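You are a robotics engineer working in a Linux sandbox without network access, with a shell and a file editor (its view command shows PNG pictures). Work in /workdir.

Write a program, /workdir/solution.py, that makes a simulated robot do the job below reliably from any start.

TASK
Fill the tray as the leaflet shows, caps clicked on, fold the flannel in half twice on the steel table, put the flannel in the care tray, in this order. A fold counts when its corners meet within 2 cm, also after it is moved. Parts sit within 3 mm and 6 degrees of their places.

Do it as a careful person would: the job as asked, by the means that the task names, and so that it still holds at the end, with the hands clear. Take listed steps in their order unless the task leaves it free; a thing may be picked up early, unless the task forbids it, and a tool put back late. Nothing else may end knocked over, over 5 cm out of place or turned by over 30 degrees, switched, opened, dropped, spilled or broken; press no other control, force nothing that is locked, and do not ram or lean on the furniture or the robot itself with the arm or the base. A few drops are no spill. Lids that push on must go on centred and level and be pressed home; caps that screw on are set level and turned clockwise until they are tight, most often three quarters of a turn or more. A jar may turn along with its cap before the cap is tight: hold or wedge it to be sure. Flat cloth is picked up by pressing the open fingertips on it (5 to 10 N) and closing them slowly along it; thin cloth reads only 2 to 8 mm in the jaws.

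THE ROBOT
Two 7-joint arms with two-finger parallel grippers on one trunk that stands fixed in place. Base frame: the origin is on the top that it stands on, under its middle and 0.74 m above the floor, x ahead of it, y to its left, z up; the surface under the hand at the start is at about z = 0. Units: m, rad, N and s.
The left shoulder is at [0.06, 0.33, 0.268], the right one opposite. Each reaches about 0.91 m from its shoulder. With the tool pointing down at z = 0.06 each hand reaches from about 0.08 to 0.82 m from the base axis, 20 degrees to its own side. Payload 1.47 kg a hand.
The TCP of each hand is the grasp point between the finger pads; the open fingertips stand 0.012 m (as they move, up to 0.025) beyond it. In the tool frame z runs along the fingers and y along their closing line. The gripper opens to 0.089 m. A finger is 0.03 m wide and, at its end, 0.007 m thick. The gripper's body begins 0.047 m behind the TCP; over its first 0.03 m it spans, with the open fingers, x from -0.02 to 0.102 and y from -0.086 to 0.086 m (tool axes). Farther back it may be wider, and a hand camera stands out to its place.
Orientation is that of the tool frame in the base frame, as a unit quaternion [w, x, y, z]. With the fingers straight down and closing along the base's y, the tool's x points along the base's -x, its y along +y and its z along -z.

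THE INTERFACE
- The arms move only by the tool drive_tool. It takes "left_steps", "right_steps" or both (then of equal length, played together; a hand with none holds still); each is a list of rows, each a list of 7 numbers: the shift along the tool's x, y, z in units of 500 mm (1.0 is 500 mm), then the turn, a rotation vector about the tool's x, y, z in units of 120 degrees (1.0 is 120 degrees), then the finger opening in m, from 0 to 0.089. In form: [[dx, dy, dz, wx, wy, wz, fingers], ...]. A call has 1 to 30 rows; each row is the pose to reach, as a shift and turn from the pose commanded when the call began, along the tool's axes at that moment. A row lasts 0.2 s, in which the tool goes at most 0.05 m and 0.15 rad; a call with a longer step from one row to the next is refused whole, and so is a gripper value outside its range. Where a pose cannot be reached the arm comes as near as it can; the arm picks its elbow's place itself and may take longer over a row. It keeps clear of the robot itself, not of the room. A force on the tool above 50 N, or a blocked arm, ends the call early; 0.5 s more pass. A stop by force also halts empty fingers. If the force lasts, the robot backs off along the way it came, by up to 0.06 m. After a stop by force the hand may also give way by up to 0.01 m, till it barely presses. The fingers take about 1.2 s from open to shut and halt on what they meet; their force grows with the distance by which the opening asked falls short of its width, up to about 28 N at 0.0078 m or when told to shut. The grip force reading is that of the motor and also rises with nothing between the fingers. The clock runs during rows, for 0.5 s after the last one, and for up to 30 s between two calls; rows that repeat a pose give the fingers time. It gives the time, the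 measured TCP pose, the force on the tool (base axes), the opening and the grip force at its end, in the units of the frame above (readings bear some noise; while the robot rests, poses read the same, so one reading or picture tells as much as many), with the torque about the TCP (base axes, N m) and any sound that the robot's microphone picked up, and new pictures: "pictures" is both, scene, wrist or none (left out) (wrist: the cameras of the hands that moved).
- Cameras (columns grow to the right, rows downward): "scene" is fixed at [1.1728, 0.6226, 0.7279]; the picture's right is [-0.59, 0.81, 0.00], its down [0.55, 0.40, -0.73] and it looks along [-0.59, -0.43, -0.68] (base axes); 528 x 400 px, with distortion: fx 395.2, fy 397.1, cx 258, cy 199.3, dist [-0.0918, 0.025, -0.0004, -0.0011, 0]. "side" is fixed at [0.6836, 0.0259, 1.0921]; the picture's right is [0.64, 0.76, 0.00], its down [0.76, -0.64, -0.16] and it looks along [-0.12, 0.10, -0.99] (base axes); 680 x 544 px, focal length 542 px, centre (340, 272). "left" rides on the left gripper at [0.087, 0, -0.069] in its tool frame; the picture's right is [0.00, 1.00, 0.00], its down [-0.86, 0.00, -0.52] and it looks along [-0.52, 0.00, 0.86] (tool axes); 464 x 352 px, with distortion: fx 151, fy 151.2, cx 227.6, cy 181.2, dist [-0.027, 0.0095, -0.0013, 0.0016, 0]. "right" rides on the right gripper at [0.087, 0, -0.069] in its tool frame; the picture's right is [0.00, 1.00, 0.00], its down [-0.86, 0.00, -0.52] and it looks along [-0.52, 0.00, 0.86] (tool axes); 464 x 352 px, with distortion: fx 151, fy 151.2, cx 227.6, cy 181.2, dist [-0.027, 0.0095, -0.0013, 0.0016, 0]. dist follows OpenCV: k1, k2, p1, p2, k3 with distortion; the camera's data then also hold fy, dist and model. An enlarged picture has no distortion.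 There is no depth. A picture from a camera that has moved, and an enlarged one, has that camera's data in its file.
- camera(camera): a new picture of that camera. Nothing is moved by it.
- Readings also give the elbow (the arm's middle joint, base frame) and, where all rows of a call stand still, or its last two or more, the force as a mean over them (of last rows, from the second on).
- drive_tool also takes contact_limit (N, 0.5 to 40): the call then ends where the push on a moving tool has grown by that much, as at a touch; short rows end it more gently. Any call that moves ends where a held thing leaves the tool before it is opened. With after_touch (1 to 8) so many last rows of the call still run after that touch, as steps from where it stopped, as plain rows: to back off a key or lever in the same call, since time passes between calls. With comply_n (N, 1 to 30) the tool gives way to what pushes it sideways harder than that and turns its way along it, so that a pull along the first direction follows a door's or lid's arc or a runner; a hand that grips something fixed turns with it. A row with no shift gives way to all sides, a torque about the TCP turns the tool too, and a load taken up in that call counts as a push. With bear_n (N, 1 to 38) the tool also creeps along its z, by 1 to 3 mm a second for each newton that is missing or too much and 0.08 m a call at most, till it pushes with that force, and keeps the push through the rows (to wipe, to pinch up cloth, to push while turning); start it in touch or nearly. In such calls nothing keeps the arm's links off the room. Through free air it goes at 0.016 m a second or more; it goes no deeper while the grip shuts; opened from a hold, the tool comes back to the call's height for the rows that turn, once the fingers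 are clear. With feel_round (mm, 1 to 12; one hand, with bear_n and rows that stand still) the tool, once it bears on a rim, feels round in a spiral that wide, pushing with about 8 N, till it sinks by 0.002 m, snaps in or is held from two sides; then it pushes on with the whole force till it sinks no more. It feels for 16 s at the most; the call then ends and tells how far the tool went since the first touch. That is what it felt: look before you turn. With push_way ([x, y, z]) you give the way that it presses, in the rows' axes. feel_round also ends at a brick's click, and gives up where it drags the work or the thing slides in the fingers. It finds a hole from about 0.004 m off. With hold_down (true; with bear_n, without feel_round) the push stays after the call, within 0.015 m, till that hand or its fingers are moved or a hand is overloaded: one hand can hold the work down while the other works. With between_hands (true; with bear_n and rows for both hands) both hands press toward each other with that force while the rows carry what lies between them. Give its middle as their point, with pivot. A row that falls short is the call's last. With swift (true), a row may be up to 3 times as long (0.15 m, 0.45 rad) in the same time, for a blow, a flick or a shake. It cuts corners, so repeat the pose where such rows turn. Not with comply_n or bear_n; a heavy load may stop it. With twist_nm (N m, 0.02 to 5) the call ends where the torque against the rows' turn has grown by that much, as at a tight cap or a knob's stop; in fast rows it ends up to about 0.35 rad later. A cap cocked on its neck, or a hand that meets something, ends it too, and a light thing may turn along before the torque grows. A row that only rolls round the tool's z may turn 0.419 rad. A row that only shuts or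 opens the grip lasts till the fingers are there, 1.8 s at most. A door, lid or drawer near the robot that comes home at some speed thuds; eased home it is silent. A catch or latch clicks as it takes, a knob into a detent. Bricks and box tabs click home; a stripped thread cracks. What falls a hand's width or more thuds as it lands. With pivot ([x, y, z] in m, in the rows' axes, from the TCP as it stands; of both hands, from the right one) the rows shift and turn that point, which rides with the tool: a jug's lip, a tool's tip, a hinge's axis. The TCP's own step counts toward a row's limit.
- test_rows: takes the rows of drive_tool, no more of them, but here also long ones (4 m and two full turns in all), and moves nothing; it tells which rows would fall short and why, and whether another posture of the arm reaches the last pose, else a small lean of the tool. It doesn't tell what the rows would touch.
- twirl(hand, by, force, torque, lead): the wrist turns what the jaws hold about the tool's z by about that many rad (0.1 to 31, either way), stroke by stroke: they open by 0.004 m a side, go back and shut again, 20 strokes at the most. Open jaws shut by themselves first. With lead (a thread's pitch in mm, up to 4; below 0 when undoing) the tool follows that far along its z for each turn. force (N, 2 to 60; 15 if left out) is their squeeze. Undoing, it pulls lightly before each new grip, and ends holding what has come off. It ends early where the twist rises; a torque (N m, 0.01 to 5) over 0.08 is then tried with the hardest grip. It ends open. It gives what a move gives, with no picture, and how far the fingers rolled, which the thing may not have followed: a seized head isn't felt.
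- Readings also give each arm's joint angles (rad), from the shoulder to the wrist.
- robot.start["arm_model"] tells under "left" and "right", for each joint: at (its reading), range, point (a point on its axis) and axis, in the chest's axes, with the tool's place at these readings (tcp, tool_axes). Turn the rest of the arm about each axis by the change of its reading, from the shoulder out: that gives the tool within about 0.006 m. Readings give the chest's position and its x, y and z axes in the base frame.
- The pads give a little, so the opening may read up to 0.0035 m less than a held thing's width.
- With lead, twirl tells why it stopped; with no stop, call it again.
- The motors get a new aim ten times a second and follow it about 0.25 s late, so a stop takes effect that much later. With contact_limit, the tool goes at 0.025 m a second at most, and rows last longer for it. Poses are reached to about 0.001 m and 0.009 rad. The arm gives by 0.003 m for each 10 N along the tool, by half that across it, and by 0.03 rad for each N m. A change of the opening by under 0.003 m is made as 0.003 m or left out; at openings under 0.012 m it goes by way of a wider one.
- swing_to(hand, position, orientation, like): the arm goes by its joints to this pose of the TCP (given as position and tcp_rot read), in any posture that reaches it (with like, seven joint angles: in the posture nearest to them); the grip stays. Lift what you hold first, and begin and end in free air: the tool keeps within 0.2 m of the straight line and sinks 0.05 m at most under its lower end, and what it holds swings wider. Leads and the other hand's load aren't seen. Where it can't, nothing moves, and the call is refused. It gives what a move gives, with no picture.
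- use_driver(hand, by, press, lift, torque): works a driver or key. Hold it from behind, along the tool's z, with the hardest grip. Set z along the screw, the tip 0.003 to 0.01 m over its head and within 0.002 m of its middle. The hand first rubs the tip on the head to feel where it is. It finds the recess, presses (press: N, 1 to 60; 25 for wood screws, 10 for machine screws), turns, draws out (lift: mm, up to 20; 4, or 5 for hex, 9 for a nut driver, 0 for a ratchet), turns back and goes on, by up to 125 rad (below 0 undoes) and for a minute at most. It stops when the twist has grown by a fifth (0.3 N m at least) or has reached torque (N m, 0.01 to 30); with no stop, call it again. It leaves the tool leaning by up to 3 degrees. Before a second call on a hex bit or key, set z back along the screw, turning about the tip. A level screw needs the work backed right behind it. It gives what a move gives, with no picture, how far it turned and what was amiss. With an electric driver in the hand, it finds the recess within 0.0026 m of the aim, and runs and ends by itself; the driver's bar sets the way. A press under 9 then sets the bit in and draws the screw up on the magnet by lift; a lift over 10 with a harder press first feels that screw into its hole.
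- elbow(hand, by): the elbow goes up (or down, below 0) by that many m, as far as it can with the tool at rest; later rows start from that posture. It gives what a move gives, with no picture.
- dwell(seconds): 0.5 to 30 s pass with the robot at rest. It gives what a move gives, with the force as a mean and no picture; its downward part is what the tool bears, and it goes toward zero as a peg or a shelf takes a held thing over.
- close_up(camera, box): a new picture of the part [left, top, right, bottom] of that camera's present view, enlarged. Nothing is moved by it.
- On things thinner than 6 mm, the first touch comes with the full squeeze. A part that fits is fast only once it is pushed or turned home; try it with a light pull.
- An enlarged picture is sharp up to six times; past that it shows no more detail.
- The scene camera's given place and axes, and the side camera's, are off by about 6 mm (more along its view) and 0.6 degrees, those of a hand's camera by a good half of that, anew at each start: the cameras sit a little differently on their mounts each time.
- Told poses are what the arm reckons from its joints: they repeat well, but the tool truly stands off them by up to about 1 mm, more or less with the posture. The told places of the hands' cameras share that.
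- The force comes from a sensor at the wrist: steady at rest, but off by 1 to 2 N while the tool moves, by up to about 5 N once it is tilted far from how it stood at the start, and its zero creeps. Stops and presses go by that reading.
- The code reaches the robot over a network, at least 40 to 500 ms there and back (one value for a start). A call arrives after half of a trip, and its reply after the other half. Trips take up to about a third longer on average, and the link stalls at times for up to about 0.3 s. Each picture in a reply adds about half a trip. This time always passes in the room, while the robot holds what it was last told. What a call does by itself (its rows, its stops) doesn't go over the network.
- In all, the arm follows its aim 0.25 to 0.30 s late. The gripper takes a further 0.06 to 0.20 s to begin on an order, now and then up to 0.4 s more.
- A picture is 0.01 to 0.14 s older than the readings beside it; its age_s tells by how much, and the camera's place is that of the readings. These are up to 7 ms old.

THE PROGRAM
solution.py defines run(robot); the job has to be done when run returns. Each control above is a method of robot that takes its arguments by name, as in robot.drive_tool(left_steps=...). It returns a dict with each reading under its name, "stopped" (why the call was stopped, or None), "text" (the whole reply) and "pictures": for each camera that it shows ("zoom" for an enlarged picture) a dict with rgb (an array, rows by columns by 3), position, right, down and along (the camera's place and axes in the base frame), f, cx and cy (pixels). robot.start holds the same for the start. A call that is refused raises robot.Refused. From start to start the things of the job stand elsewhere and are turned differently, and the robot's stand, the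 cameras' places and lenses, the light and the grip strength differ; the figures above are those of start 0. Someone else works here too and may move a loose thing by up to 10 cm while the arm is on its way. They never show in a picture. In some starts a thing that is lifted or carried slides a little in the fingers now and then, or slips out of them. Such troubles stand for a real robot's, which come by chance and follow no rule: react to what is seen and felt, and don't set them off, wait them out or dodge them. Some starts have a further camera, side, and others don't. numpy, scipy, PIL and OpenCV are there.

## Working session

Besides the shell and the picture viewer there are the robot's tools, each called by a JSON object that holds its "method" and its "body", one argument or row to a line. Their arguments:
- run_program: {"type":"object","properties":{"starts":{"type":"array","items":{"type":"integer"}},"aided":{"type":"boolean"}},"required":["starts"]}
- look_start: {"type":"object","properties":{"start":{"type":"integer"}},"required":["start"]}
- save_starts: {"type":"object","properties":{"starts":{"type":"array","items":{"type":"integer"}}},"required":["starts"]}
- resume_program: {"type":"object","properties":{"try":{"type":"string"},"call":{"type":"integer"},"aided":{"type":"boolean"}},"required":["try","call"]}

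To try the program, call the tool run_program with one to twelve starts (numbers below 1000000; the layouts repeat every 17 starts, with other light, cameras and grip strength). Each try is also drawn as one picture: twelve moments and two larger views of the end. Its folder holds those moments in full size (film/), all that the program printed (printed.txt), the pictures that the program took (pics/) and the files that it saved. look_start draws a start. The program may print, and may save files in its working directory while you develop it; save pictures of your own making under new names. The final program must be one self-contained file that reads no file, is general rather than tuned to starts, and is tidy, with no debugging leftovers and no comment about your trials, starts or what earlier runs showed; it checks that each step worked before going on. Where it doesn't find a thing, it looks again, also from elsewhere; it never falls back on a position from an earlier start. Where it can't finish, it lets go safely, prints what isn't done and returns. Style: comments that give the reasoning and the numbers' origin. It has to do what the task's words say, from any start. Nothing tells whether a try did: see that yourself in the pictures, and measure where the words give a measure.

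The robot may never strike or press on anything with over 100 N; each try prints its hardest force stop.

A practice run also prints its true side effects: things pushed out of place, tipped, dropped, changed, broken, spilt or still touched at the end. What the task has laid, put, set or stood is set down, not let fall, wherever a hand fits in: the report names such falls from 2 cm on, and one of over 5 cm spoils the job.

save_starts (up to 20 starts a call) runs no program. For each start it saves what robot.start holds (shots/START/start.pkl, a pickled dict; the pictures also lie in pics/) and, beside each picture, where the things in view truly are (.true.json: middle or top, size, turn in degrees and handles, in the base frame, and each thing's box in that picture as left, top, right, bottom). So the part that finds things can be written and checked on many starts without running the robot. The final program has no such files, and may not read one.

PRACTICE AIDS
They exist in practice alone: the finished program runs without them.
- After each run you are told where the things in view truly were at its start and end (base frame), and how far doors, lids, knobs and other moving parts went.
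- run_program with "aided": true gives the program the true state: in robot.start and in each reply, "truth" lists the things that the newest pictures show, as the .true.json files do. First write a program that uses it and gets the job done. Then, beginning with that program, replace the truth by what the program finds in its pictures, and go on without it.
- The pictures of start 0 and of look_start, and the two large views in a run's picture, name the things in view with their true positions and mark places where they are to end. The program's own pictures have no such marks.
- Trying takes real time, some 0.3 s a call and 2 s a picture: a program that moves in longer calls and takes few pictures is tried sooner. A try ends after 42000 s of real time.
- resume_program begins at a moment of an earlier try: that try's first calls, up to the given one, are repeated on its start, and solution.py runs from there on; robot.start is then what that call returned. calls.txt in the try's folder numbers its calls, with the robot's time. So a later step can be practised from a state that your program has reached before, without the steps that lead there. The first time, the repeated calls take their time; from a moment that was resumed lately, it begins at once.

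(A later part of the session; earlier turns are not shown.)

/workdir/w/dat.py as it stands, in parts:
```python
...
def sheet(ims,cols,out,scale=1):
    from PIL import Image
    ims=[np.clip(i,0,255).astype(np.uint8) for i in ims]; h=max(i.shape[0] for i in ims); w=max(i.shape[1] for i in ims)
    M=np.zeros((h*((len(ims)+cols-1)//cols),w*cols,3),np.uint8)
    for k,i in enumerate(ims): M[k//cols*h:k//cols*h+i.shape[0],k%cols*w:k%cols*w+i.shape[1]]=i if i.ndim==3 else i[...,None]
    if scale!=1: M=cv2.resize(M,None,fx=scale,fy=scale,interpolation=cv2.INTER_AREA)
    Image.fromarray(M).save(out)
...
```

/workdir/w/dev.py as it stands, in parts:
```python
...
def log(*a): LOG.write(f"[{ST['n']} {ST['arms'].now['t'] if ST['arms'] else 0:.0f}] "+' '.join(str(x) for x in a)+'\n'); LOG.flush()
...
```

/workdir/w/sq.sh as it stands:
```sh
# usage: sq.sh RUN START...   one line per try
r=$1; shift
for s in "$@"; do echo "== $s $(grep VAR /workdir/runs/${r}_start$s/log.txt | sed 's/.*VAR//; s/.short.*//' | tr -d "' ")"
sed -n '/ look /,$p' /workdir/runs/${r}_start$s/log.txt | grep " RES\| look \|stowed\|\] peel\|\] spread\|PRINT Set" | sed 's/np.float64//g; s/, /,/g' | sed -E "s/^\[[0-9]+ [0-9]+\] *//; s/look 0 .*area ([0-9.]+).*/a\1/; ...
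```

{"method": "run_program", "body": {
  "starts": [850,851,854,856,857,859,860,861,862,864,865,866],
  "aided": true
}}

```text
start 850: the program ran to its end; ended at 610 s after 327 calls; force stops 0; side effects: none; picture: runs/023_start850/film.png
truly, at the start (base frame, m): antiseptic spray bottle middle [0.823, 0.283, 0.042], turned -81.0 degrees; mouth drops bottle middle [0.614, 0.524, 0.036], turned 22.0 degrees; wound gel jar middle [0.712, 0.596, 0.026], turned 56.0 degrees; wound powder shaker middle [0.801, 0.412, 0.033], turned 138.0 degrees; swab tube middle [0.739, 0.352, 0.038], turned -35.0 degrees; orange cap middle [0.695, 0.179, 0.013], turned 151.0 degrees; blue cap middle [0.52, -0.024, 0.012], turned 20.0 degrees; white cap middle [0.414, 0.072, 0.008], turned 113.0 degrees; yellow cap middle [0.357, -0.141, 0.009], turned 44.0 degrees; red cap middle [0.757, 0.267, 0.01], turned -94.0 degrees; flannel middle [0.245, 0.031, 0.021], its own corners [[0.175, -0.036, 0.003], [0.222, 0.057, 0.003], [0.247, 0.084, 0.058], [0.322, -0.071, 0.003]], 30% lying open; steel table top [0.322, 0.244, 0.0], turned 45.0 degrees; care tray inside top [0.513, 0.336, 0.004], turned 45.0 degrees; leaflet middle [0.311, 0.556, 0.133], turned 45.0 degrees; care tray middle [0.532, 0.316, 0.017], turned 45.0 degrees
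truly, at the end (base frame, m): antiseptic spray bottle middle [0.544, 0.173, 0.054], turned -61.0 degrees; mouth drops bottle middle [0.576, 0.206, 0.048], turned 30.0 degrees; wound gel jar middle [0.61, 0.24, 0.038], turned 59.0 degrees; wound powder shaker middle [0.646, 0.277, 0.045], turned 150.0 degrees; swab tube middle [0.679, 0.31, 0.05], turned -4.0 degrees; orange cap middle [0.544, 0.173, 0.091], turned -178.0 degrees; blue cap middle [0.576, 0.206, 0.08], turned 90.0 degrees; white cap middle [0.61, 0.24, 0.064], turned 154.0 degrees; yellow cap middle [0.646, 0.277, 0.077], turned 132.0 degrees; red cap middle [0.679, 0.31, 0.086], turned -57.0 degrees; flannel middle [0.496, 0.327, 0.018], its own corners [[0.506, 0.418, 0.039], [0.498, 0.411, 0.048], [0.507, 0.428, 0.007], [0.511, 0.419, 0.034]], 25% lying open; steel table top [0.322, 0.244, 0.0], turned 45.0 degrees; care tray inside top [0.513, 0.336, 0.004], turned 45.0 degrees; care tray middle [0.533, 0.316, 0.017], turned 45.0 degrees; leaflet middle [0.311, 0.556, 0.133], turned 45.0 degrees
Done: the tray is filled and the folded flannel lies in it.

start 851: the program ran to its end; ended at 901 s after 425 calls; force stops 0; side effects: ck flannel is still touched; picture: runs/023_start851/film.png
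truly, at the start (base frame, m): antiseptic spray bottle middle [0.781, 0.289, 0.042], turned 151.0 degrees; mouth drops bottle middle [0.684, 0.411, 0.036], turned -120.0 degrees; wound gel jar middle [0.746, 0.341, 0.026], turned 117.0 degrees; wound powder shaker middle [0.662, 0.643, 0.033], turned -53.0 degrees; swab tube middle [0.639, 0.468, 0.038], turned 72.0 degrees; orange cap middle [0.399, -0.066, 0.013], turned -65.0 degrees; blue cap middle [0.396, 0.066, 0.012], turned 29.0 degrees; white cap middle [0.475, 0.062, 0.008], turned 84.0 degrees; yellow cap middle [0.574, 0.066, 0.009], turned -115.0 degrees; red cap middle [0.61, 0.138, 0.01], turned -94.0 degrees; flannel middle [0.28, -0.085, 0.019], its own corners [[0.206, -0.148, 0.003], [0.281, -0.054, 0.003], [0.328, 0.054, 0.021], [0.343, -0.192, 0.003]], 35% lying open; steel table top [0.322, 0.244, 0.0], turned 45.0 degrees; care tray inside top [0.534, 0.291, 0.004], turned -142.0 degrees; leaflet middle [0.321, 0.545, 0.133], turned 45.0 degrees; care tray middle [0.517, 0.313, 0.017], turned -142.0 degrees
truly, at the end (base frame, m): antiseptic spray bottle middle [0.527, 0.456, 0.054], turned -134.0 degrees; mouth drops bottle middle [0.491, 0.429, 0.048], turned -64.0 degrees; wound gel jar middle [0.452, 0.4, 0.038], turned 160.0 degrees; wound powder shaker middle [0.412, 0.368, 0.045], turned -44.0 degrees; swab tube middle [0.374, 0.34, 0.05], turned -180.0 degrees; orange cap middle [0.527, 0.456, 0.091], turned -57.0 degrees; blue cap middle [0.491, 0.429, 0.08], turned 25.0 degrees; white cap middle [0.452, 0.4, 0.064], turned 131.0 degrees; yellow cap middle [0.412, 0.368, 0.077], turned -76.0 degrees; red cap middle [0.374, 0.34, 0.086], turned -56.0 degrees; flannel middle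 [0.349, -0.045, 0.007], its own corners [[0.294, 0.139, 0.003], [0.527, -0.028, 0.005], [0.332, -0.105, 0.014], [0.348, 0.038, 0.011]], 65% lying open; steel table top [0.322, 0.244, 0.0], turned 45.0 degrees; care tray inside top [0.535, 0.291, 0.004], turned -143.0 degrees; care tray middle [0.518, 0.313, 0.017], turned -143.0 degrees; leaflet middle [0.321, 0.545, 0.133], turned 45.0 degrees
Setback with the red cap: it is not as it was seen
CRASH ll
    if self.now['t']>CAP: raise RuntimeError('time cap')
                          ^^^^^^^^^^^^^^^^^^^^^^^^^^^^^^
RuntimeError: time cap

start 854: the program ran to its end; ended at 526 s after 300 calls; force stops 0; side effects: none; picture: runs/023_start854/film.png
truly, at the start (base frame, m): antiseptic spray bottle middle [0.654, 0.381, 0.042], turned -170.0 degrees; mouth drops bottle middle [0.612, 0.446, 0.036], turned 174.0 degrees; wound gel jar middle [0.701, 0.441, 0.026], turned -107.0 degrees; wound powder shaker middle [0.617, 0.532, 0.033], turned 58.0 degrees; swab tube middle [0.578, 0.479, 0.038], turned -44.0 degrees; orange cap middle [0.796, 0.34, 0.013], turned -163.0 degrees; blue cap middle [0.714, 0.309, 0.012], turned -176.0 degrees; white cap middle [0.485, 0.049, 0.008], turned 106.0 degrees; yellow cap middle [0.423, -0.033, 0.009], turned -14.0 degrees; red cap middle [0.72, 0.103, 0.01], turned 123.0 degrees; flannel middle [0.285, -0.106, 0.022], its own corners [[0.239, -0.182, 0.003], [0.277, -0.087, 0.002], [0.265, 0.036, 0.011], [0.352, -0.206, 0.016]], 24% lying open; steel table top [0.322, 0.173, 0.0], turned 45.0 degrees; care tray inside top [0.513, 0.265, 0.004], turned 45.0 degrees; leaflet middle [0.365, 0.489, 0.133], turned 47.0 degrees; care tray middle [0.532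, 0.246, 0.017], turned 45.0 degrees
truly, at the end (base frame, m): antiseptic spray bottle middle [0.545, 0.103, 0.054], turned -170.0 degrees; mouth drops bottle middle [0.577, 0.136, 0.048], turned -88.0 degrees; wound gel jar middle [0.611, 0.17, 0.038], turned -102.0 degrees; wound powder shaker middle [0.647, 0.207, 0.045], turned 66.0 degrees; swab tube middle [0.679, 0.24, 0.05], turned -21.0 degrees; orange cap middle [0.545, 0.103, 0.091], turned -138.0 degrees; blue cap middle [0.577, 0.136, 0.08], turned -154.0 degrees; white cap middle [0.611, 0.17, 0.064], turned 108.0 degrees; yellow cap middle [0.647, 0.207, 0.077], turned -27.0 degrees; red cap middle [0.679, 0.24, 0.086], turned 174.0 degrees; flannel middle [0.504, 0.261, 0.02], its own corners [[0.5, 0.355, 0.023], [0.516, 0.354, 0.029], [0.518, 0.355, 0.037], [0.515, 0.354, 0.007]], 25% lying open; steel table top [0.322, 0.173, 0.0], turned 45.0 degrees; care tray inside top [0.513, 0.266, 0.004], turned 45.0 degrees; care tray middle [0.533, 0.247, 0.017], turned 45.0 degrees; leaflet middle [0.365, 0.489, 0.133], turned 47.0 degrees
Done: the tray is filled and the folded flannel lies in it.

start 856: the program ran to its end; ended at 902 s after 443 calls; force stops 0; side effects: none; picture: runs/023_start856/film.png
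truly, at the start (base frame, m): antiseptic spray bottle middle [0.764, 0.228, 0.042], turned -13.0 degrees; mouth drops bottle middle [0.722, 0.327, 0.036], turned -16.0 degrees; wound gel jar middle [0.769, 0.447, 0.026], turned -83.0 degrees; wound powder shaker middle [0.594, 0.497, 0.033], turned -15.0 degrees; swab tube middle [0.609, 0.418, 0.038], turned -113.0 degrees; orange cap middle [0.73, 0.12, 0.013], turned -28.0 degrees; blue cap middle [0.44, -0.147, 0.012], turned 11.0 degrees; white cap middle [0.441, -0.06, 0.008], turned 113.0 degrees; yellow cap middle [0.473, 0.029, 0.009], turned -112.0 degrees; red cap middle [0.62, 0.063, 0.01], turned 145.0 degrees; flannel middle [0.274, -0.024, 0.017], its own corners [[0.236, -0.119, 0.003], [0.245, -0.015, 0.003], [0.244, 0.138, 0.003], [0.397, -0.085, 0.003]], 38% lying open; steel table top [0.322, 0.173, 0.0], turned 45.0 degrees; care tray inside top [0.513, 0.265, 0.004], turned 45.0 degrees; leaflet middle [0.34, 0.494, 0.133], turned 41.0 degrees; care tray middle [0.532, 0.246, 0.017], turned 45.0 degrees
truly, at the end (base frame, m): antiseptic spray bottle middle [0.546, 0.103, 0.054], turned -32.0 degrees; mouth drops bottle middle [0.578, 0.136, 0.048], turned 34.0 degrees; wound gel jar middle [0.613, 0.169, 0.038], turned -70.0 degrees; wound powder shaker middle [0.65, 0.205, 0.045], turned 26.0 degrees; swab tube middle [0.683, 0.238, 0.05], turned -90.0 degrees; orange cap middle [0.546, 0.103, 0.091], turned 14.0 degrees; blue cap middle [0.578, 0.136, 0.08], turned 92.0 degrees; white cap middle [0.613, 0.169, 0.064], turned 148.0 degrees; yellow cap middle [0.65, 0.205, 0.077], turned -98.0 degrees; red cap middle [0.683, 0.238, 0.086], turned -158.0 degrees; flannel middle [0.402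, -0.038, 0.017], its own corners [[0.433, 0.026, 0.003], [0.435, -0.168, 0.003], [0.429, -0.029, 0.002], [0.266, 0.073, 0.003]], 35% lying open; steel table top [0.322, 0.173, 0.0], turned 45.0 degrees; care tray inside top [0.518, 0.267, 0.004], turned 44.0 degrees; care tray middle [0.537, 0.247, 0.017], turned 44.0 degrees; leaflet middle [0.34, 0.494, 0.133], turned 41.0 degrees
Setback with the flannel: the fingers did not get it
Setback with the flannel: stopped in row 14 (left hand): the held thing left the tool; the commanded pose is now the measured one
CRASH ll
    if self.now['t']>CAP: raise RuntimeError('time cap')
                          ^^^^^^^^^^^^^^^^^^^^^^^^^^^^^^
RuntimeError: time cap

start 857: the program ran to its end; ended at 664 s after 349 calls; force stops 0; side effects: none; picture: runs/023_start857/film.png
truly, at the start (base frame, m): antiseptic spray bottle middle [0.727, 0.6, 0.042], turned 98.0 degrees; mouth drops bottle middle [0.706, 0.542, 0.036], turned -98.0 degrees; wound gel jar middle [0.64, 0.591, 0.026], turned -12.0 degrees; wound powder shaker middle [0.687, 0.462, 0.033], turned 59.0 degrees; swab tube middle [0.713, 0.381, 0.038], turned -52.0 degrees; orange cap middle [0.775, 0.337, 0.013], turned 172.0 degrees; blue cap middle [0.768, 0.469, 0.012], turned -34.0 degrees; white cap middle [0.612, 0.123, 0.008], turned 74.0 degrees; yellow cap middle [0.469, 0.099, 0.009], turned 139.0 degrees; red cap middle [0.783, 0.231, 0.01], turned -89.0 degrees; flannel middle [0.291, -0.065, 0.021], its own corners [[0.21, -0.12, 0.003], [0.289, -0.045, 0.003], [0.339, 0.069, 0.003], [0.278, -0.135, 0.019]], 24% lying open; steel table top [0.322, 0.244, 0.0], turned 45.0 degrees; care tray inside top [0.513, 0.336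, 0.004], turned 45.0 degrees; leaflet middle [0.327, 0.528, 0.133], turned 34.0 degrees; care tray middle [0.532, 0.316, 0.017], turned 45.0 degrees
truly, at the end (base frame, m): antiseptic spray bottle middle [0.544, 0.174, 0.054], turned 53.0 degrees; mouth drops bottle middle [0.576, 0.206, 0.048], turned -91.0 degrees; wound gel jar middle [0.609, 0.24, 0.038], turned -15.0 degrees; wound powder shaker middle [0.647, 0.277, 0.045], turned 67.0 degrees; swab tube middle [0.68, 0.309, 0.05], turned -17.0 degrees; orange cap middle [0.544, 0.174, 0.091], turned -161.0 degrees; blue cap middle [0.576, 0.206, 0.08], turned -3.0 degrees; white cap middle [0.609, 0.24, 0.064], turned 111.0 degrees; yellow cap middle [0.647, 0.277, 0.077], turned 153.0 degrees; red cap middle [0.68, 0.309, 0.086], turned -48.0 degrees; flannel middle [0.497, 0.328, 0.018], its own corners [[0.501, 0.428, 0.008], [0.515, 0.422, 0.031], [0.505, 0.422, 0.026], [0.507, 0.42, 0.02]], 26% lying open; steel table top [0.322, 0.244, 0.0], turned 45.0 degrees; care tray inside top [0.514, 0.336, 0.004], turned 45.0 degrees; care tray middle [0.534, 0.317, 0.017], turned 45.0 degrees; leaflet middle [0.327, 0.528, 0.133], turned 34.0 degrees
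Done: the tray is filled and the folded flannel lies in it.

start 859: the program ran to its end; ended at 569 s after 320 calls; force stops 0; side effects: none; picture: runs/023_start859/film.png
truly, at the start (base frame, m): antiseptic spray bottle middle [0.666, 0.515, 0.042], turned -40.0 degrees; mouth drops bottle middle [0.578, 0.498, 0.036], turned 65.0 degrees; wound gel jar middle [0.672, 0.221, 0.026], turned 85.0 degrees; wound powder shaker middle [0.735, 0.278, 0.033], turned 177.0 degrees; swab tube middle [0.624, 0.469, 0.038], turned -147.0 degrees; orange cap middle [0.439, 0.132, 0.013], turned 75.0 degrees; blue cap middle [0.363, 0.176, 0.012], turned -158.0 degrees; white cap middle [0.374, 0.024, 0.008], turned -153.0 degrees; yellow cap middle [0.507, 0.029, 0.009], turned 78.0 degrees; red cap middle [0.522, 0.127, 0.01], turned 139.0 degrees; flannel middle [0.215, -0.002, 0.018], its own corners [[0.187, -0.097, 0.003], [0.19, 0.025, 0.003], [0.178, 0.143, 0.003], [0.33, -0.053, 0.003]], 36% lying open; steel table top [0.286, 0.279, 0.0], turned 45.0 degrees; care tray inside top [0.477, 0.371, 0.004], turned 45.0 degrees; leaflet middle [0.328, 0.55, 0.133], turned 42.0 degrees; care tray middle [0.497, 0.352, 0.017], turned 45.0 degrees
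truly, at the end (base frame, m): antiseptic spray bottle middle [0.508, 0.209, 0.054], turned -3.0 degrees; mouth drops bottle middle [0.541, 0.241, 0.048], turned 79.0 degrees; wound gel jar middle [0.576, 0.275, 0.038], turned 109.0 degrees; wound powder shaker middle [0.613, 0.311, 0.045], turned -155.0 degrees; swab tube middle [0.645, 0.344, 0.05], turned -128.0 degrees; orange cap middle [0.508, 0.209, 0.091], turned 86.0 degrees; blue cap middle [0.541, 0.241, 0.08], turned -146.0 degrees; white cap middle [0.576, 0.275, 0.064], turned -125.0 degrees; yellow cap middle [0.613, 0.311, 0.077], turned 134.0 degrees; red cap middle [0.645, 0.344, 0.086], turned -141.0 degrees; flannel middle [0.467, 0.364, 0.021], its own corners [[0.464, 0.458, 0.018], [0.48, 0.46, 0.021], [0.48, 0.46, 0.037], [0.475, 0.452, 0.007]], 24% lying open; steel table top [0.286, 0.279, 0.0], turned 45.0 degrees; care tray inside top [0.479, 0.371, 0.004], turned 45.0 degrees; leaflet middle [0.328, 0.55, 0.133], turned 42.0 degrees; care tray middle [0.499, 0.352, 0.017], turned 45.0 degrees
Setback with the blue cap: it is not as it was seen
Done: the tray is filled and the folded flannel lies in it.

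start 860: the program ran to its end; ended at 904 s after 396 calls; force stops 0; side effects: ck flannel is still touched; picture: runs/023_start860/film.png
truly, at the start (base frame, m): antiseptic spray bottle middle [0.627, 0.553, 0.042], turned -117.0 degrees; mouth drops bottle middle [0.703, 0.628, 0.036], turned 8.0 degrees; wound gel jar middle [0.652, 0.217, 0.026], turned -147.0 degrees; wound powder shaker middle [0.561, 0.575, 0.033], turned -147.0 degrees; swab tube middle [0.788, 0.435, 0.038], turned 132.0 degrees; orange cap middle [0.721, 0.3, 0.013], turned -31.0 degrees; blue cap middle [0.363, 0.027, 0.012], turned 54.0 degrees; white cap middle [0.41, -0.034, 0.008], turned 51.0 degrees; yellow cap middle [0.463, 0.021, 0.009], turned 76.0 degrees; red cap middle [0.356, 0.192, 0.01], turned -134.0 degrees; flannel middle [0.229, 0.049, 0.018], its own corners [[0.197, -0.051, 0.003], [0.202, 0.075, 0.003], [0.197, 0.201, 0.003], [0.34, -0.006, 0.003]], 36% lying open; steel table top [0.286, 0.279, 0.0], turned 45.0 degrees; care tray inside top [0.477, 0.371, 0.004], turned 45.0 degrees; leaflet middle [0.306, 0.585, 0.133], turned 37.0 degrees; care tray middle [0.497, 0.352, 0.017], turned 45.0 degrees
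truly, at the end (base frame, m): antiseptic spray bottle middle [0.509, 0.207, 0.054], turned -115.0 degrees; mouth drops bottle middle [0.54, 0.24, 0.048], turned 15.0 degrees; wound gel jar middle [0.575, 0.273, 0.038], turned -123.0 degrees; wound powder shaker middle [0.612, 0.31, 0.045], turned -141.0 degrees; swab tube middle [0.644, 0.344, 0.05], turned -10.0 degrees; orange cap middle [0.509, 0.207, 0.091], turned 61.0 degrees; blue cap middle [0.54, 0.24, 0.08], turned 89.0 degrees; white cap middle [0.575, 0.273, 0.064], turned 120.0 degrees; yellow cap middle [0.612, 0.31, 0.077], turned 135.0 degrees; red cap middle [0.644, 0.344, 0.086], turned -114.0 degrees; flannel middle [0.207, 0.154, 0.25], its own corners [[0.327, 0.213, 0.159], [0.253, 0.262, 0.342], [0.119, 0.073, 0.359], [0.205, 0.047, 0.106]], 20% lying open; steel table top [0.286, 0.279, 0.0], turned 45.0 degrees; care tray inside top [0.478, 0.37, 0.004], turned 45.0 degrees
Setback with the flannel: stopped in row 3 (right hand): the held thing left the tool; the commanded pose is now the measured one
CRASH ll
    if self.now['t']>CAP: raise RuntimeError('time cap')
                          ^^^^^^^^^^^^^^^^^^^^^^^^^^^^^^
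RuntimeError: time cap

start 861: the program ran to its end; ended at 901 s after 477 calls; force stops 0; side effects: none; picture: runs/023_start861/film.png
truly, at the start (base frame, m): antiseptic spray bottle middle [0.652, 0.479, 0.042], turned 147.0 degrees; mouth drops bottle middle [0.752, 0.251, 0.036], turned 138.0 degrees; wound gel jar middle [0.694, 0.434, 0.026], turned -96.0 degrees; wound powder shaker middle [0.752, 0.53, 0.033], turned -78.0 degrees; swab tube middle [0.637, 0.137, 0.038], turned -159.0 degrees; orange cap middle [0.794, 0.36, 0.013], turned -122.0 degrees; blue cap middle [0.852, 0.43, 0.012], turned 37.0 degrees; white cap middle [0.721, 0.182, 0.008], turned -129.0 degrees; yellow cap middle [0.587, 0.098, 0.009], turned -64.0 degrees; red cap middle [0.342, 0.183, 0.01], turned 171.0 degrees; flannel middle [0.257, -0.015, 0.017], its own corners [[0.193, -0.089, 0.003], [0.235, 0.005, 0.003], [0.277, 0.136, 0.021], [0.339, -0.117, 0.003]], 38% lying open; steel table top [0.322, 0.244, 0.0], turned 45.0 degrees; care tray inside top [0.513, 0.336, 0.004], turned 45.0 degrees; leaflet middle [0.297, 0.518, 0.133], turned 58.0 degrees; care tray middle [0.532, 0.316, 0.017], turned 45.0 degrees
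truly, at the end (base frame, m): antiseptic spray bottle middle [0.547, 0.173, 0.054], turned 159.0 degrees; mouth drops bottle middle [0.579, 0.206, 0.048], turned 135.0 degrees; wound gel jar middle [0.612, 0.24, 0.038], turned -66.0 degrees; wound powder shaker middle [0.648, 0.277, 0.045], turned -74.0 degrees; swab tube middle [0.681, 0.31, 0.05], turned -106.0 degrees; orange cap middle [0.547, 0.173, 0.091], turned -155.0 degrees; blue cap middle [0.579, 0.206, 0.08], turned -91.0 degrees; white cap middle [0.612, 0.24, 0.064], turned -101.0 degrees; yellow cap middle [0.648, 0.277, 0.077], turned -9.0 degrees; red cap middle [0.681, 0.31, 0.086], turned -158.0 degrees; flannel middle [0.332, -0.046, 0.014], its own corners [[0.224, 0.074, 0.017], [0.459, -0.03, 0.003], [0.41, -0.064, 0.013], [0.195, 0.012, 0.003]], 39% lying open; steel table top [0.322, 0.244, 0.0], turned 45.0 degrees; care tray inside top [0.515, 0.335, 0.004], turned 46.0 degrees; care tray middle [0.535, 0.316, 0.017], turned 46.0 degrees; leaflet middle [0.297, 0.518, 0.133], turned 58.0 degrees
Setback with the orange bottle: stopped in row 5 (left hand): the held thing left the tool; the commanded pose is now the measured one
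Setback with the orange cap: it is not as it was seen
Setback with the blue cap: the hand met something
Setback with the flannel: stopped in row 2 (left hand): the held thing left the tool; the commanded pose is now the measured one
Setback with the flannel: the fingers did not get it
CRASH ll
    if self.now['t']>CAP: raise RuntimeError('time cap')
                          ^^^^^^^^^^^^^^^^^^^^^^^^^^^^^^
RuntimeError: time cap

start 862: the program ran to its end; ended at 903 s after 438 calls; force stops 0; side effects: ck flannel is still touched; picture: runs/023_start862/film.png
truly, at the start (base frame, m): antiseptic spray bottle middle [0.662, 0.192, 0.042], turned -55.0 degrees; mouth drops bottle middle [0.783, 0.526, 0.036], turned 175.0 degrees; wound gel jar middle [0.746, 0.248, 0.026], turned 41.0 degrees; wound powder shaker middle [0.703, 0.496, 0.033], turned 51.0 degrees; swab tube middle [0.742, 0.44, 0.038], turned 66.0 degrees; orange cap middle [0.712, 0.401, 0.013], turned -41.0 degrees; blue cap middle [0.79, 0.328, 0.012], turned -38.0 degrees; white cap middle [0.649, 0.118, 0.008], turned -142.0 degrees; yellow cap middle [0.485, 0.128, 0.009], turned -78.0 degrees; red cap middle [0.575, 0.119, 0.01], turned -66.0 degrees; flannel middle [0.323, -0.04, 0.018], its own corners [[0.292, -0.132, 0.003], [0.296, -0.014, 0.003], [0.292, 0.108, 0.003], [0.432, -0.098, 0.003]], 37% lying open; steel table top [0.322, 0.244, 0.0], turned 45.0 degrees; care tray inside top [0.513, 0.336, 0.004], turned 45.0 degrees; leaflet middle [0.323, 0.49, 0.133], turned 41.0 degrees; care tray middle [0.532, 0.316, 0.017], turned 45.0 degrees
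truly, at the end (base frame, m): antiseptic spray bottle middle [0.544, 0.173, 0.054], turned -51.0 degrees; mouth drops bottle middle [0.576, 0.206, 0.048], turned -154.0 degrees; wound gel jar middle [0.609, 0.24, 0.038], turned 74.0 degrees; wound powder shaker middle [0.646, 0.277, 0.045], turned 78.0 degrees; swab tube middle [0.679, 0.31, 0.05], turned 89.0 degrees; orange cap middle [0.544, 0.173, 0.091], turned -29.0 degrees; blue cap middle [0.576, 0.206, 0.08], turned 3.0 degrees; white cap middle [0.609, 0.24, 0.064], turned -107.0 degrees; yellow cap middle [0.646, 0.277, 0.077], turned -63.0 degrees; red cap middle [0.679, 0.31, 0.086], turned 13.0 degrees; flannel middle [0.346, -0.001, 0.005], its own corners [[0.362, 0.153, 0.003], [0.527, -0.008, 0.003], [0.376, -0.185, 0.021], [0.244, 0.071, 0.011]], 78% lying open; steel table top [0.322, 0.244, 0.0], turned 45.0 degrees; care tray inside top [0.513, 0.336, 0.004], turned 45.0 degrees; care tray middle [0.532, 0.317, 0.017], turned 45.0 degrees; leaflet middle [0.323, 0.49, 0.133], turned 41.0 degrees
CRASH ll
    if self.now['t']>CAP: raise RuntimeError('time cap')
                          ^^^^^^^^^^^^^^^^^^^^^^^^^^^^^^
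RuntimeError: time cap

start 864: the program ran to its end; ended at 590 s after 303 calls; force stops 0; side effects: none; picture: runs/023_start864/film.png
truly, at the start (base frame, m): antiseptic spray bottle middle [0.763, 0.232, 0.042], turned -142.0 degrees; mouth drops bottle middle [0.751, 0.402, 0.036], turned -169.0 degrees; wound gel jar middle [0.733, 0.114, 0.026], turned 37.0 degrees; wound powder shaker middle [0.619, 0.419, 0.033], turned 72.0 degrees; swab tube middle [0.747, 0.283, 0.038], turned -162.0 degrees; orange cap middle [0.487, -0.034, 0.013], turned -100.0 degrees; blue cap middle [0.667, 0.07, 0.012], turned 34.0 degrees; white cap middle [0.347, 0.105, 0.008], turned 14.0 degrees; yellow cap middle [0.609, 0.009, 0.009], turned -143.0 degrees; red cap middle [0.524, 0.003, 0.01], turned -152.0 degrees; flannel middle [0.238, -0.061, 0.022], its own corners [[0.196, -0.137, 0.003], [0.226, -0.039, 0.003], [0.211, 0.078, 0.012], [0.309, -0.162, 0.016]], 24% lying open; steel table top [0.322, 0.173, 0.0], turned 45.0 degrees; care tray inside top [0.513, 0.265, 0.004], turned 45.0 degrees; care tray middle [0.532, 0.246, 0.017], turned 45.0 degrees; leaflet middle [0.333, 0.478, 0.133], turned 37.0 degrees
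truly, at the end (base frame, m): antiseptic spray bottle middle [0.544, 0.102, 0.054], turned -136.0 degrees; mouth drops bottle middle [0.576, 0.135, 0.048], turned -137.0 degrees; wound gel jar middle [0.609, 0.169, 0.038], turned 79.0 degrees; wound powder shaker middle [0.646, 0.206, 0.045], turned 85.0 degrees; swab tube middle [0.679, 0.238, 0.05], turned -116.0 degrees; orange cap middle [0.544, 0.102, 0.091], turned -90.0 degrees; blue cap middle [0.576, 0.135, 0.08], turned 90.0 degrees; white cap middle [0.609, 0.169, 0.064], turned 70.0 degrees; yellow cap middle [0.646, 0.206, 0.077], turned -85.0 degrees; red cap middle [0.679, 0.238, 0.086], turned -56.0 degrees; flannel middle [0.491, 0.257, 0.017], its own corners [[0.509, 0.361, 0.015], [0.509, 0.357, 0.03], [0.491, 0.345, 0.007], [0.495, 0.348, 0.013]], 27% lying open; steel table top [0.322, 0.173, 0.0], turned 45.0 degrees; care tray inside top [0.513, 0.265, 0.004], turned 45.0 degrees; care tray middle [0.533, 0.245, 0.017], turned 45.0 degrees; leaflet middle [0.333, 0.478, 0.133], turned 37.0 degrees
Done: the tray is filled and the folded flannel lies in it.

start 865: the program ran to its end; ended at 904 s after 409 calls; force stops 0; side effects: ck flannel is still touched; picture: runs/023_start865/film.png
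truly, at the start (base frame, m): antiseptic spray bottle middle [0.691, 0.483, 0.042], turned -80.0 degrees; mouth drops bottle middle [0.48, 0.486, 0.036], turned 65.0 degrees; wound gel jar middle [0.743, 0.545, 0.026], turned -175.0 degrees; wound powder shaker middle [0.602, 0.493, 0.033], turned -94.0 degrees; swab tube middle [0.662, 0.353, 0.038], turned 160.0 degrees; orange cap middle [0.757, 0.33, 0.013], turned 4.0 degrees; blue cap middle [0.691, 0.191, 0.012], turned -132.0 degrees; white cap middle [0.548, 0.018, 0.008], turned -9.0 degrees; yellow cap middle [0.608, 0.07, 0.009], turned 92.0 degrees; red cap middle [0.649, 0.128, 0.01], turned -67.0 degrees; flannel middle [0.243, -0.001, 0.017], its own corners [[0.22, -0.106, 0.003], [0.211, 0.021, 0.003], [0.193, 0.143, 0.003], [0.383, -0.012, 0.003]], 40% lying open; steel table top [0.322, 0.244, 0.0], turned 45.0 degrees; care tray inside top [0.436, 0.267, 0.004], turned 52.0 degrees; leaflet middle [0.3, 0.528, 0.133], turned 52.0 degrees; care tray middle [0.458, 0.25, 0.017], turned 52.0 degrees
truly, at the end (base frame, m): antiseptic spray bottle middle [0.484, 0.109, 0.054], turned -52.0 degrees; mouth drops bottle middle [0.513, 0.145, 0.048], turned -159.0 degrees; wound gel jar middle [0.542, 0.183, 0.038], turned -159.0 degrees; wound powder shaker middle [0.574, 0.223, 0.045], turned -83.0 degrees; swab tube middle [0.603, 0.259, 0.05], turned -160.0 degrees; orange cap middle [0.484, 0.109, 0.091], turned 37.0 degrees; blue cap middle [0.513, 0.145, 0.08], turned -66.0 degrees; white cap middle [0.542, 0.183, 0.064], turned 36.0 degrees; yellow cap middle [0.574, 0.223, 0.077], turned 151.0 degrees; red cap middle [0.603, 0.259, 0.086], turned -6.0 degrees; flannel middle [0.296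, -0.048, 0.004], its own corners [[0.5, -0.046, 0.009], [0.307, 0.136, 0.012], [0.112, -0.068, 0.003], [0.294, -0.255, 0.003]], 87% lying open; steel table top [0.322, 0.244, 0.0], turned 45.0 degrees; care tray inside top [0.436, 0.267, 0.004], turned 51.0 degrees; care tray middle [0.457, 0.25, 0.017], turned 51.0 degrees; leaflet middle [0.3, 0.528, 0.133], turned 52.0 degrees
CRASH ll
    if self.now['t']>CAP: raise RuntimeError('time cap')
                          ^^^^^^^^^^^^^^^^^^^^^^^^^^^^^^
RuntimeError: time cap

start 866: the program ran to its end; ended at 660 s after 451 calls; force stops 0; side effects: none; picture: runs/023_start866/film.png
truly, at the start (base frame, m): antiseptic spray bottle middle [0.721, 0.366, 0.042], turned -121.0 degrees; mouth drops bottle middle [0.773, 0.294, 0.036], turned -117.0 degrees; wound gel jar middle [0.685, 0.143, 0.026], turned 144.0 degrees; wound powder shaker middle [0.64, 0.511, 0.033], turned 120.0 degrees; swab tube middle [0.69, 0.576, 0.038], turned -86.0 degrees; orange cap middle [0.747, 0.204, 0.013], turned 143.0 degrees; blue cap middle [0.423, 0.01, 0.012], turned 85.0 degrees; white cap middle [0.537, 0.044, 0.008], turned 65.0 degrees; yellow cap middle [0.421, 0.079, 0.009], turned -43.0 degrees; red cap middle [0.465, 0.141, 0.01], turned 43.0 degrees; flannel middle [0.265, 0.037, 0.021], its own corners [[0.212, -0.037, 0.003], [0.254, 0.058, 0.003], [0.26, 0.18, 0.004], [0.274, -0.032, 0.011]], 24% lying open; steel table top [0.322, 0.244, 0.0], turned 45.0 degrees; care tray inside top [0.513, 0.336, 0.004], turned 45.0 degrees; leaflet middle [0.325, 0.533, 0.133], turned 56.0 degrees; care tray middle [0.532, 0.316, 0.017], turned 45.0 degrees
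truly, at the end (base frame, m): antiseptic spray bottle middle [0.544, 0.173, 0.054], turned -74.0 degrees; mouth drops bottle middle [0.577, 0.206, 0.048], turned -78.0 degrees; wound gel jar middle [0.61, 0.24, 0.038], turned 169.0 degrees; wound powder shaker middle [0.646, 0.277, 0.045], turned 127.0 degrees; swab tube middle [0.679, 0.309, 0.05], turned -75.0 degrees; orange cap middle [0.544, 0.173, 0.091], turned 180.0 degrees; blue cap middle [0.374, -0.04, 0.013], turned 121.0 degrees; white cap middle [0.61, 0.24, 0.064], turned 117.0 degrees; yellow cap middle [0.646, 0.277, 0.077], turned 16.0 degrees; red cap middle [0.679, 0.309, 0.086], turned 45.0 degrees; flannel middle [0.265, 0.037, 0.021], its own corners [[0.212, -0.037, 0.003], [0.254, 0.058, 0.003], [0.26, 0.18, 0.004], [0.274, -0.032, 0.011]], 24% lying open; steel table top [0.322, 0.244, 0.0], turned 45.0 degrees; care tray inside top [0.514, 0.335, 0.004], turned 45.0 degrees; care tray middle [0.533, 0.316, 0.017], turned 45.0 degrees
Setback with the blue cap: stopped in row 11 (left hand): the held thing left the tool; the commanded pose is now the measured one
Setback with the blue cap: it is not to be seen
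Setback with the blue cap: it is not to be seen
Setback with the blue cap: it is not to be seen
Setback with the blue cap: it is not to be seen
Stopped: the blue cap could not be placed.  Not done: placing the blue cap, folding and stowing the flannel.
```

```bash
cd /workdir; cd w; N=60 bash sq.sh 023 850 851 854 856 857 859 860 861 862 864 865
```

```text
== 850 
a0.31|spread|a0.97|spread|a0.99|F1 [[20,3,9],[-4,-3,15]] u95|l1[293,148,299,147]|F2 [[-4,-1,10],[-9,4,15],[-13,2,27]] max 14 u64|l2[145,155,144,150] m14|stow [[-4,-9,27],[-8,-6,32],[-18,-6,41]] max 19 u661|l2[153,146,143,155] m17|
== 851 
a0.35|spread|a0.98|F1 [[25,-11,12],[-1,-16,13]] u93|l1[290,159,305,153]|F2 [[-1,-15,6],[-4,-19,12],[-5,-2,15]] max 19 u78|l2[141,167,146,148] m13|stow [[-3,-15,6],[-4,-20,12],[-4,-3,16]] max 20 u508|l2[142,169,152,153] m12|peel|a0.33|spread|a0.26|spread|a0.33|peel|a0.42|spread|a0.64|spread|
== 854 
a0.23|spread|a0.97|F1 [[19,-1,15],[-11,-3,16]] u91|l1[290,149,298,145]|F2 [[-10,-2,5],[0,-4,7],[2,-2,14]] max 12 u75|l2[144,157,153,149] m12|stow [[-10,11,16],[1,-1,22],[3,-1,30]] max 18 u615|l2[148,150,147,159] m15|
== 856 
a0.37|spread|a1.00|F1 [[16,2,14],[-6,7,20]] u95|l1[291,145,302,152]|F2 [[-5,11,5],[1,6,10],[-5,8,21]] max 12 u74|l2[146,153,148,151] m14|stow [[10,6,6],[11,2,12],[0,6,23]] max 12 u610|l2[131,142,157,155] m18|peel|a0.44|spread|!miss|a0.46|spread|!slipl14|a0.59|peel|a0.50|spread|a0.67|spread|a0.54|peel|a0.34|spread|
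== 857 
a0.24|spread|a0.95|spread|a0.80|spread|a0.99|F1 [[21,-1,-3],[-8,-8,3]] u96|l1[294,146,300,153]|F2 [[-8,-8,3],[-10,-3,8],[-4,-2,13]] max 11 u81|l2[142,157,145,153] m13|stow [[-1,-10,12],[-1,-7,18],[6,-14,23]] max 15 u657|l2[148,150,148,160] m14|
== 859 
a0.35|spread|a0.99|F1 [[18,2,13],[-1,-1,17]] u98|l1[291,146,300,147]|F2 [[-2,2,5],[12,-4,7],[10,-6,18]] max 15 u82|l2[150,154,149,146] m12|stow [[-4,12,11],[9,2,14],[9,2,30]] max 16 u655|l2[140,138,153,162] m15|
== 860 
a0.36|spread|a0.99|F1 [[11,1,8],[-5,2,11]] u93|l1[291,146,302,149]|F2 [[-6,4,3],[10,-3,4],[-7,-6,17]] max 17 u59|l2[159,146,145,154] m20|stow [[-9,5,5],[4,-10,4],[-10,-14,20]] max 20 u658|l2[156,145,155,153] m76|peel|a0.37|spread|!slipr3|a0.37|spread|a0.38|peel|a0.36|spread|a0.65|spread|
== 861 
a0.37|spread|a0.99|F1 [[14,-3,7],[-3,-3,18]] u93|l1[293,145,301,147]|F2 [[-4,1,8],[3,-3,13],[-8,-6,20]] max 12 u72|l2[150,148,148,149] m17|stow [[4,4,8],[11,-7,12],[-3,-8,20]] max 14 u655|l2[150,133,157,153] m82|peel|!slipl2|l2[149,142,157,152] m76|peel|a0.33|spread|!miss|
== 862 
a0.35|spread|a0.98|F1 [[24,3,8],[-6,3,17]] u91|l1[289,144,302,147]|F2 [[-8,5,6],[4,-1,9],[6,-5,18]] max 17 u71|l2[142,156,149,149] m13|stow [[-5,5,8],[4,-9,13],[7,-14,22]] max 23 u660|l2[150,125,143,157] m73|peel|a0.48|spread|a0.99|F1 [[2,-67,3],[-3,-64,8]] u98|l1[290,146,301,146]|F2 [[30,-57,15],[7,-74,8]] u47|l2[153,148,142,141] m31|peel|a0.39|spread|a0.63|spread|a0.76|spread|
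== 864 
a0.23|spread|a0.97|spread|a1.00|F1 [[17,3,7],[-4,-1,6]] u98|l1[291,148,303,146]|F2 [[-5,-1,6],[13,1,10],[6,-1,26]] max 18 u93|l2[150,156,154,145] m13|stow [[5,-1,6],[24,-2,8],[21,-5,23]] max 24 u590|l2[154,145,158,161] m14|
== 865 
a0.39|spread|a0.99|F1 [[17,10,8],[-4,1,19]] u41|l1[292,145,302,150]|F2 [[-6,4,6],[0,4,11],[-5,-2,21]] max 8 u28|l2[145,150,147,147] m13|peel|a0.50|spread|a0.92|spread|a0.80|spread|a0.98|F1 [[19,-54,10],[6,-76,11]] u47|l1[290,143,304,138]|peel|a0.49|spread|a0.98|
```

```bash
cd /workdir/w; cat > stv.py <<'E'
import sys,re,cv2,numpy as np; from dat import sheet
run=sys.argv[1]; ims=[]
for s in sys.argv[2].split(','):
    L=open(f'/workdir/runs/{run}_start{s}/log.txt').read().splitlines(); k=-1; on=False; got=[]
    for l in L:
        if l.endswith('] stow'): on=True
        if '  shot ' in l:
            k+=1
            if on and len(got)<2: got.append(f"/workdir/runs/{run}_start{s}/v_{k:02d}_{l.split()[3]}.png")
    for f in got: im=cv2.imread(f)[...,::-1].copy(); cv2.putText(im,s,(5,22),0,.8,(255,255,0),2); ims.append(im)
sheet(ims,4,'/tmp/a.png',float(sys.argv[3]))
E
python3 stv.py 023 850,854,856,857,859,860,861,862,864,851 .72
```

```text
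(no output)
```

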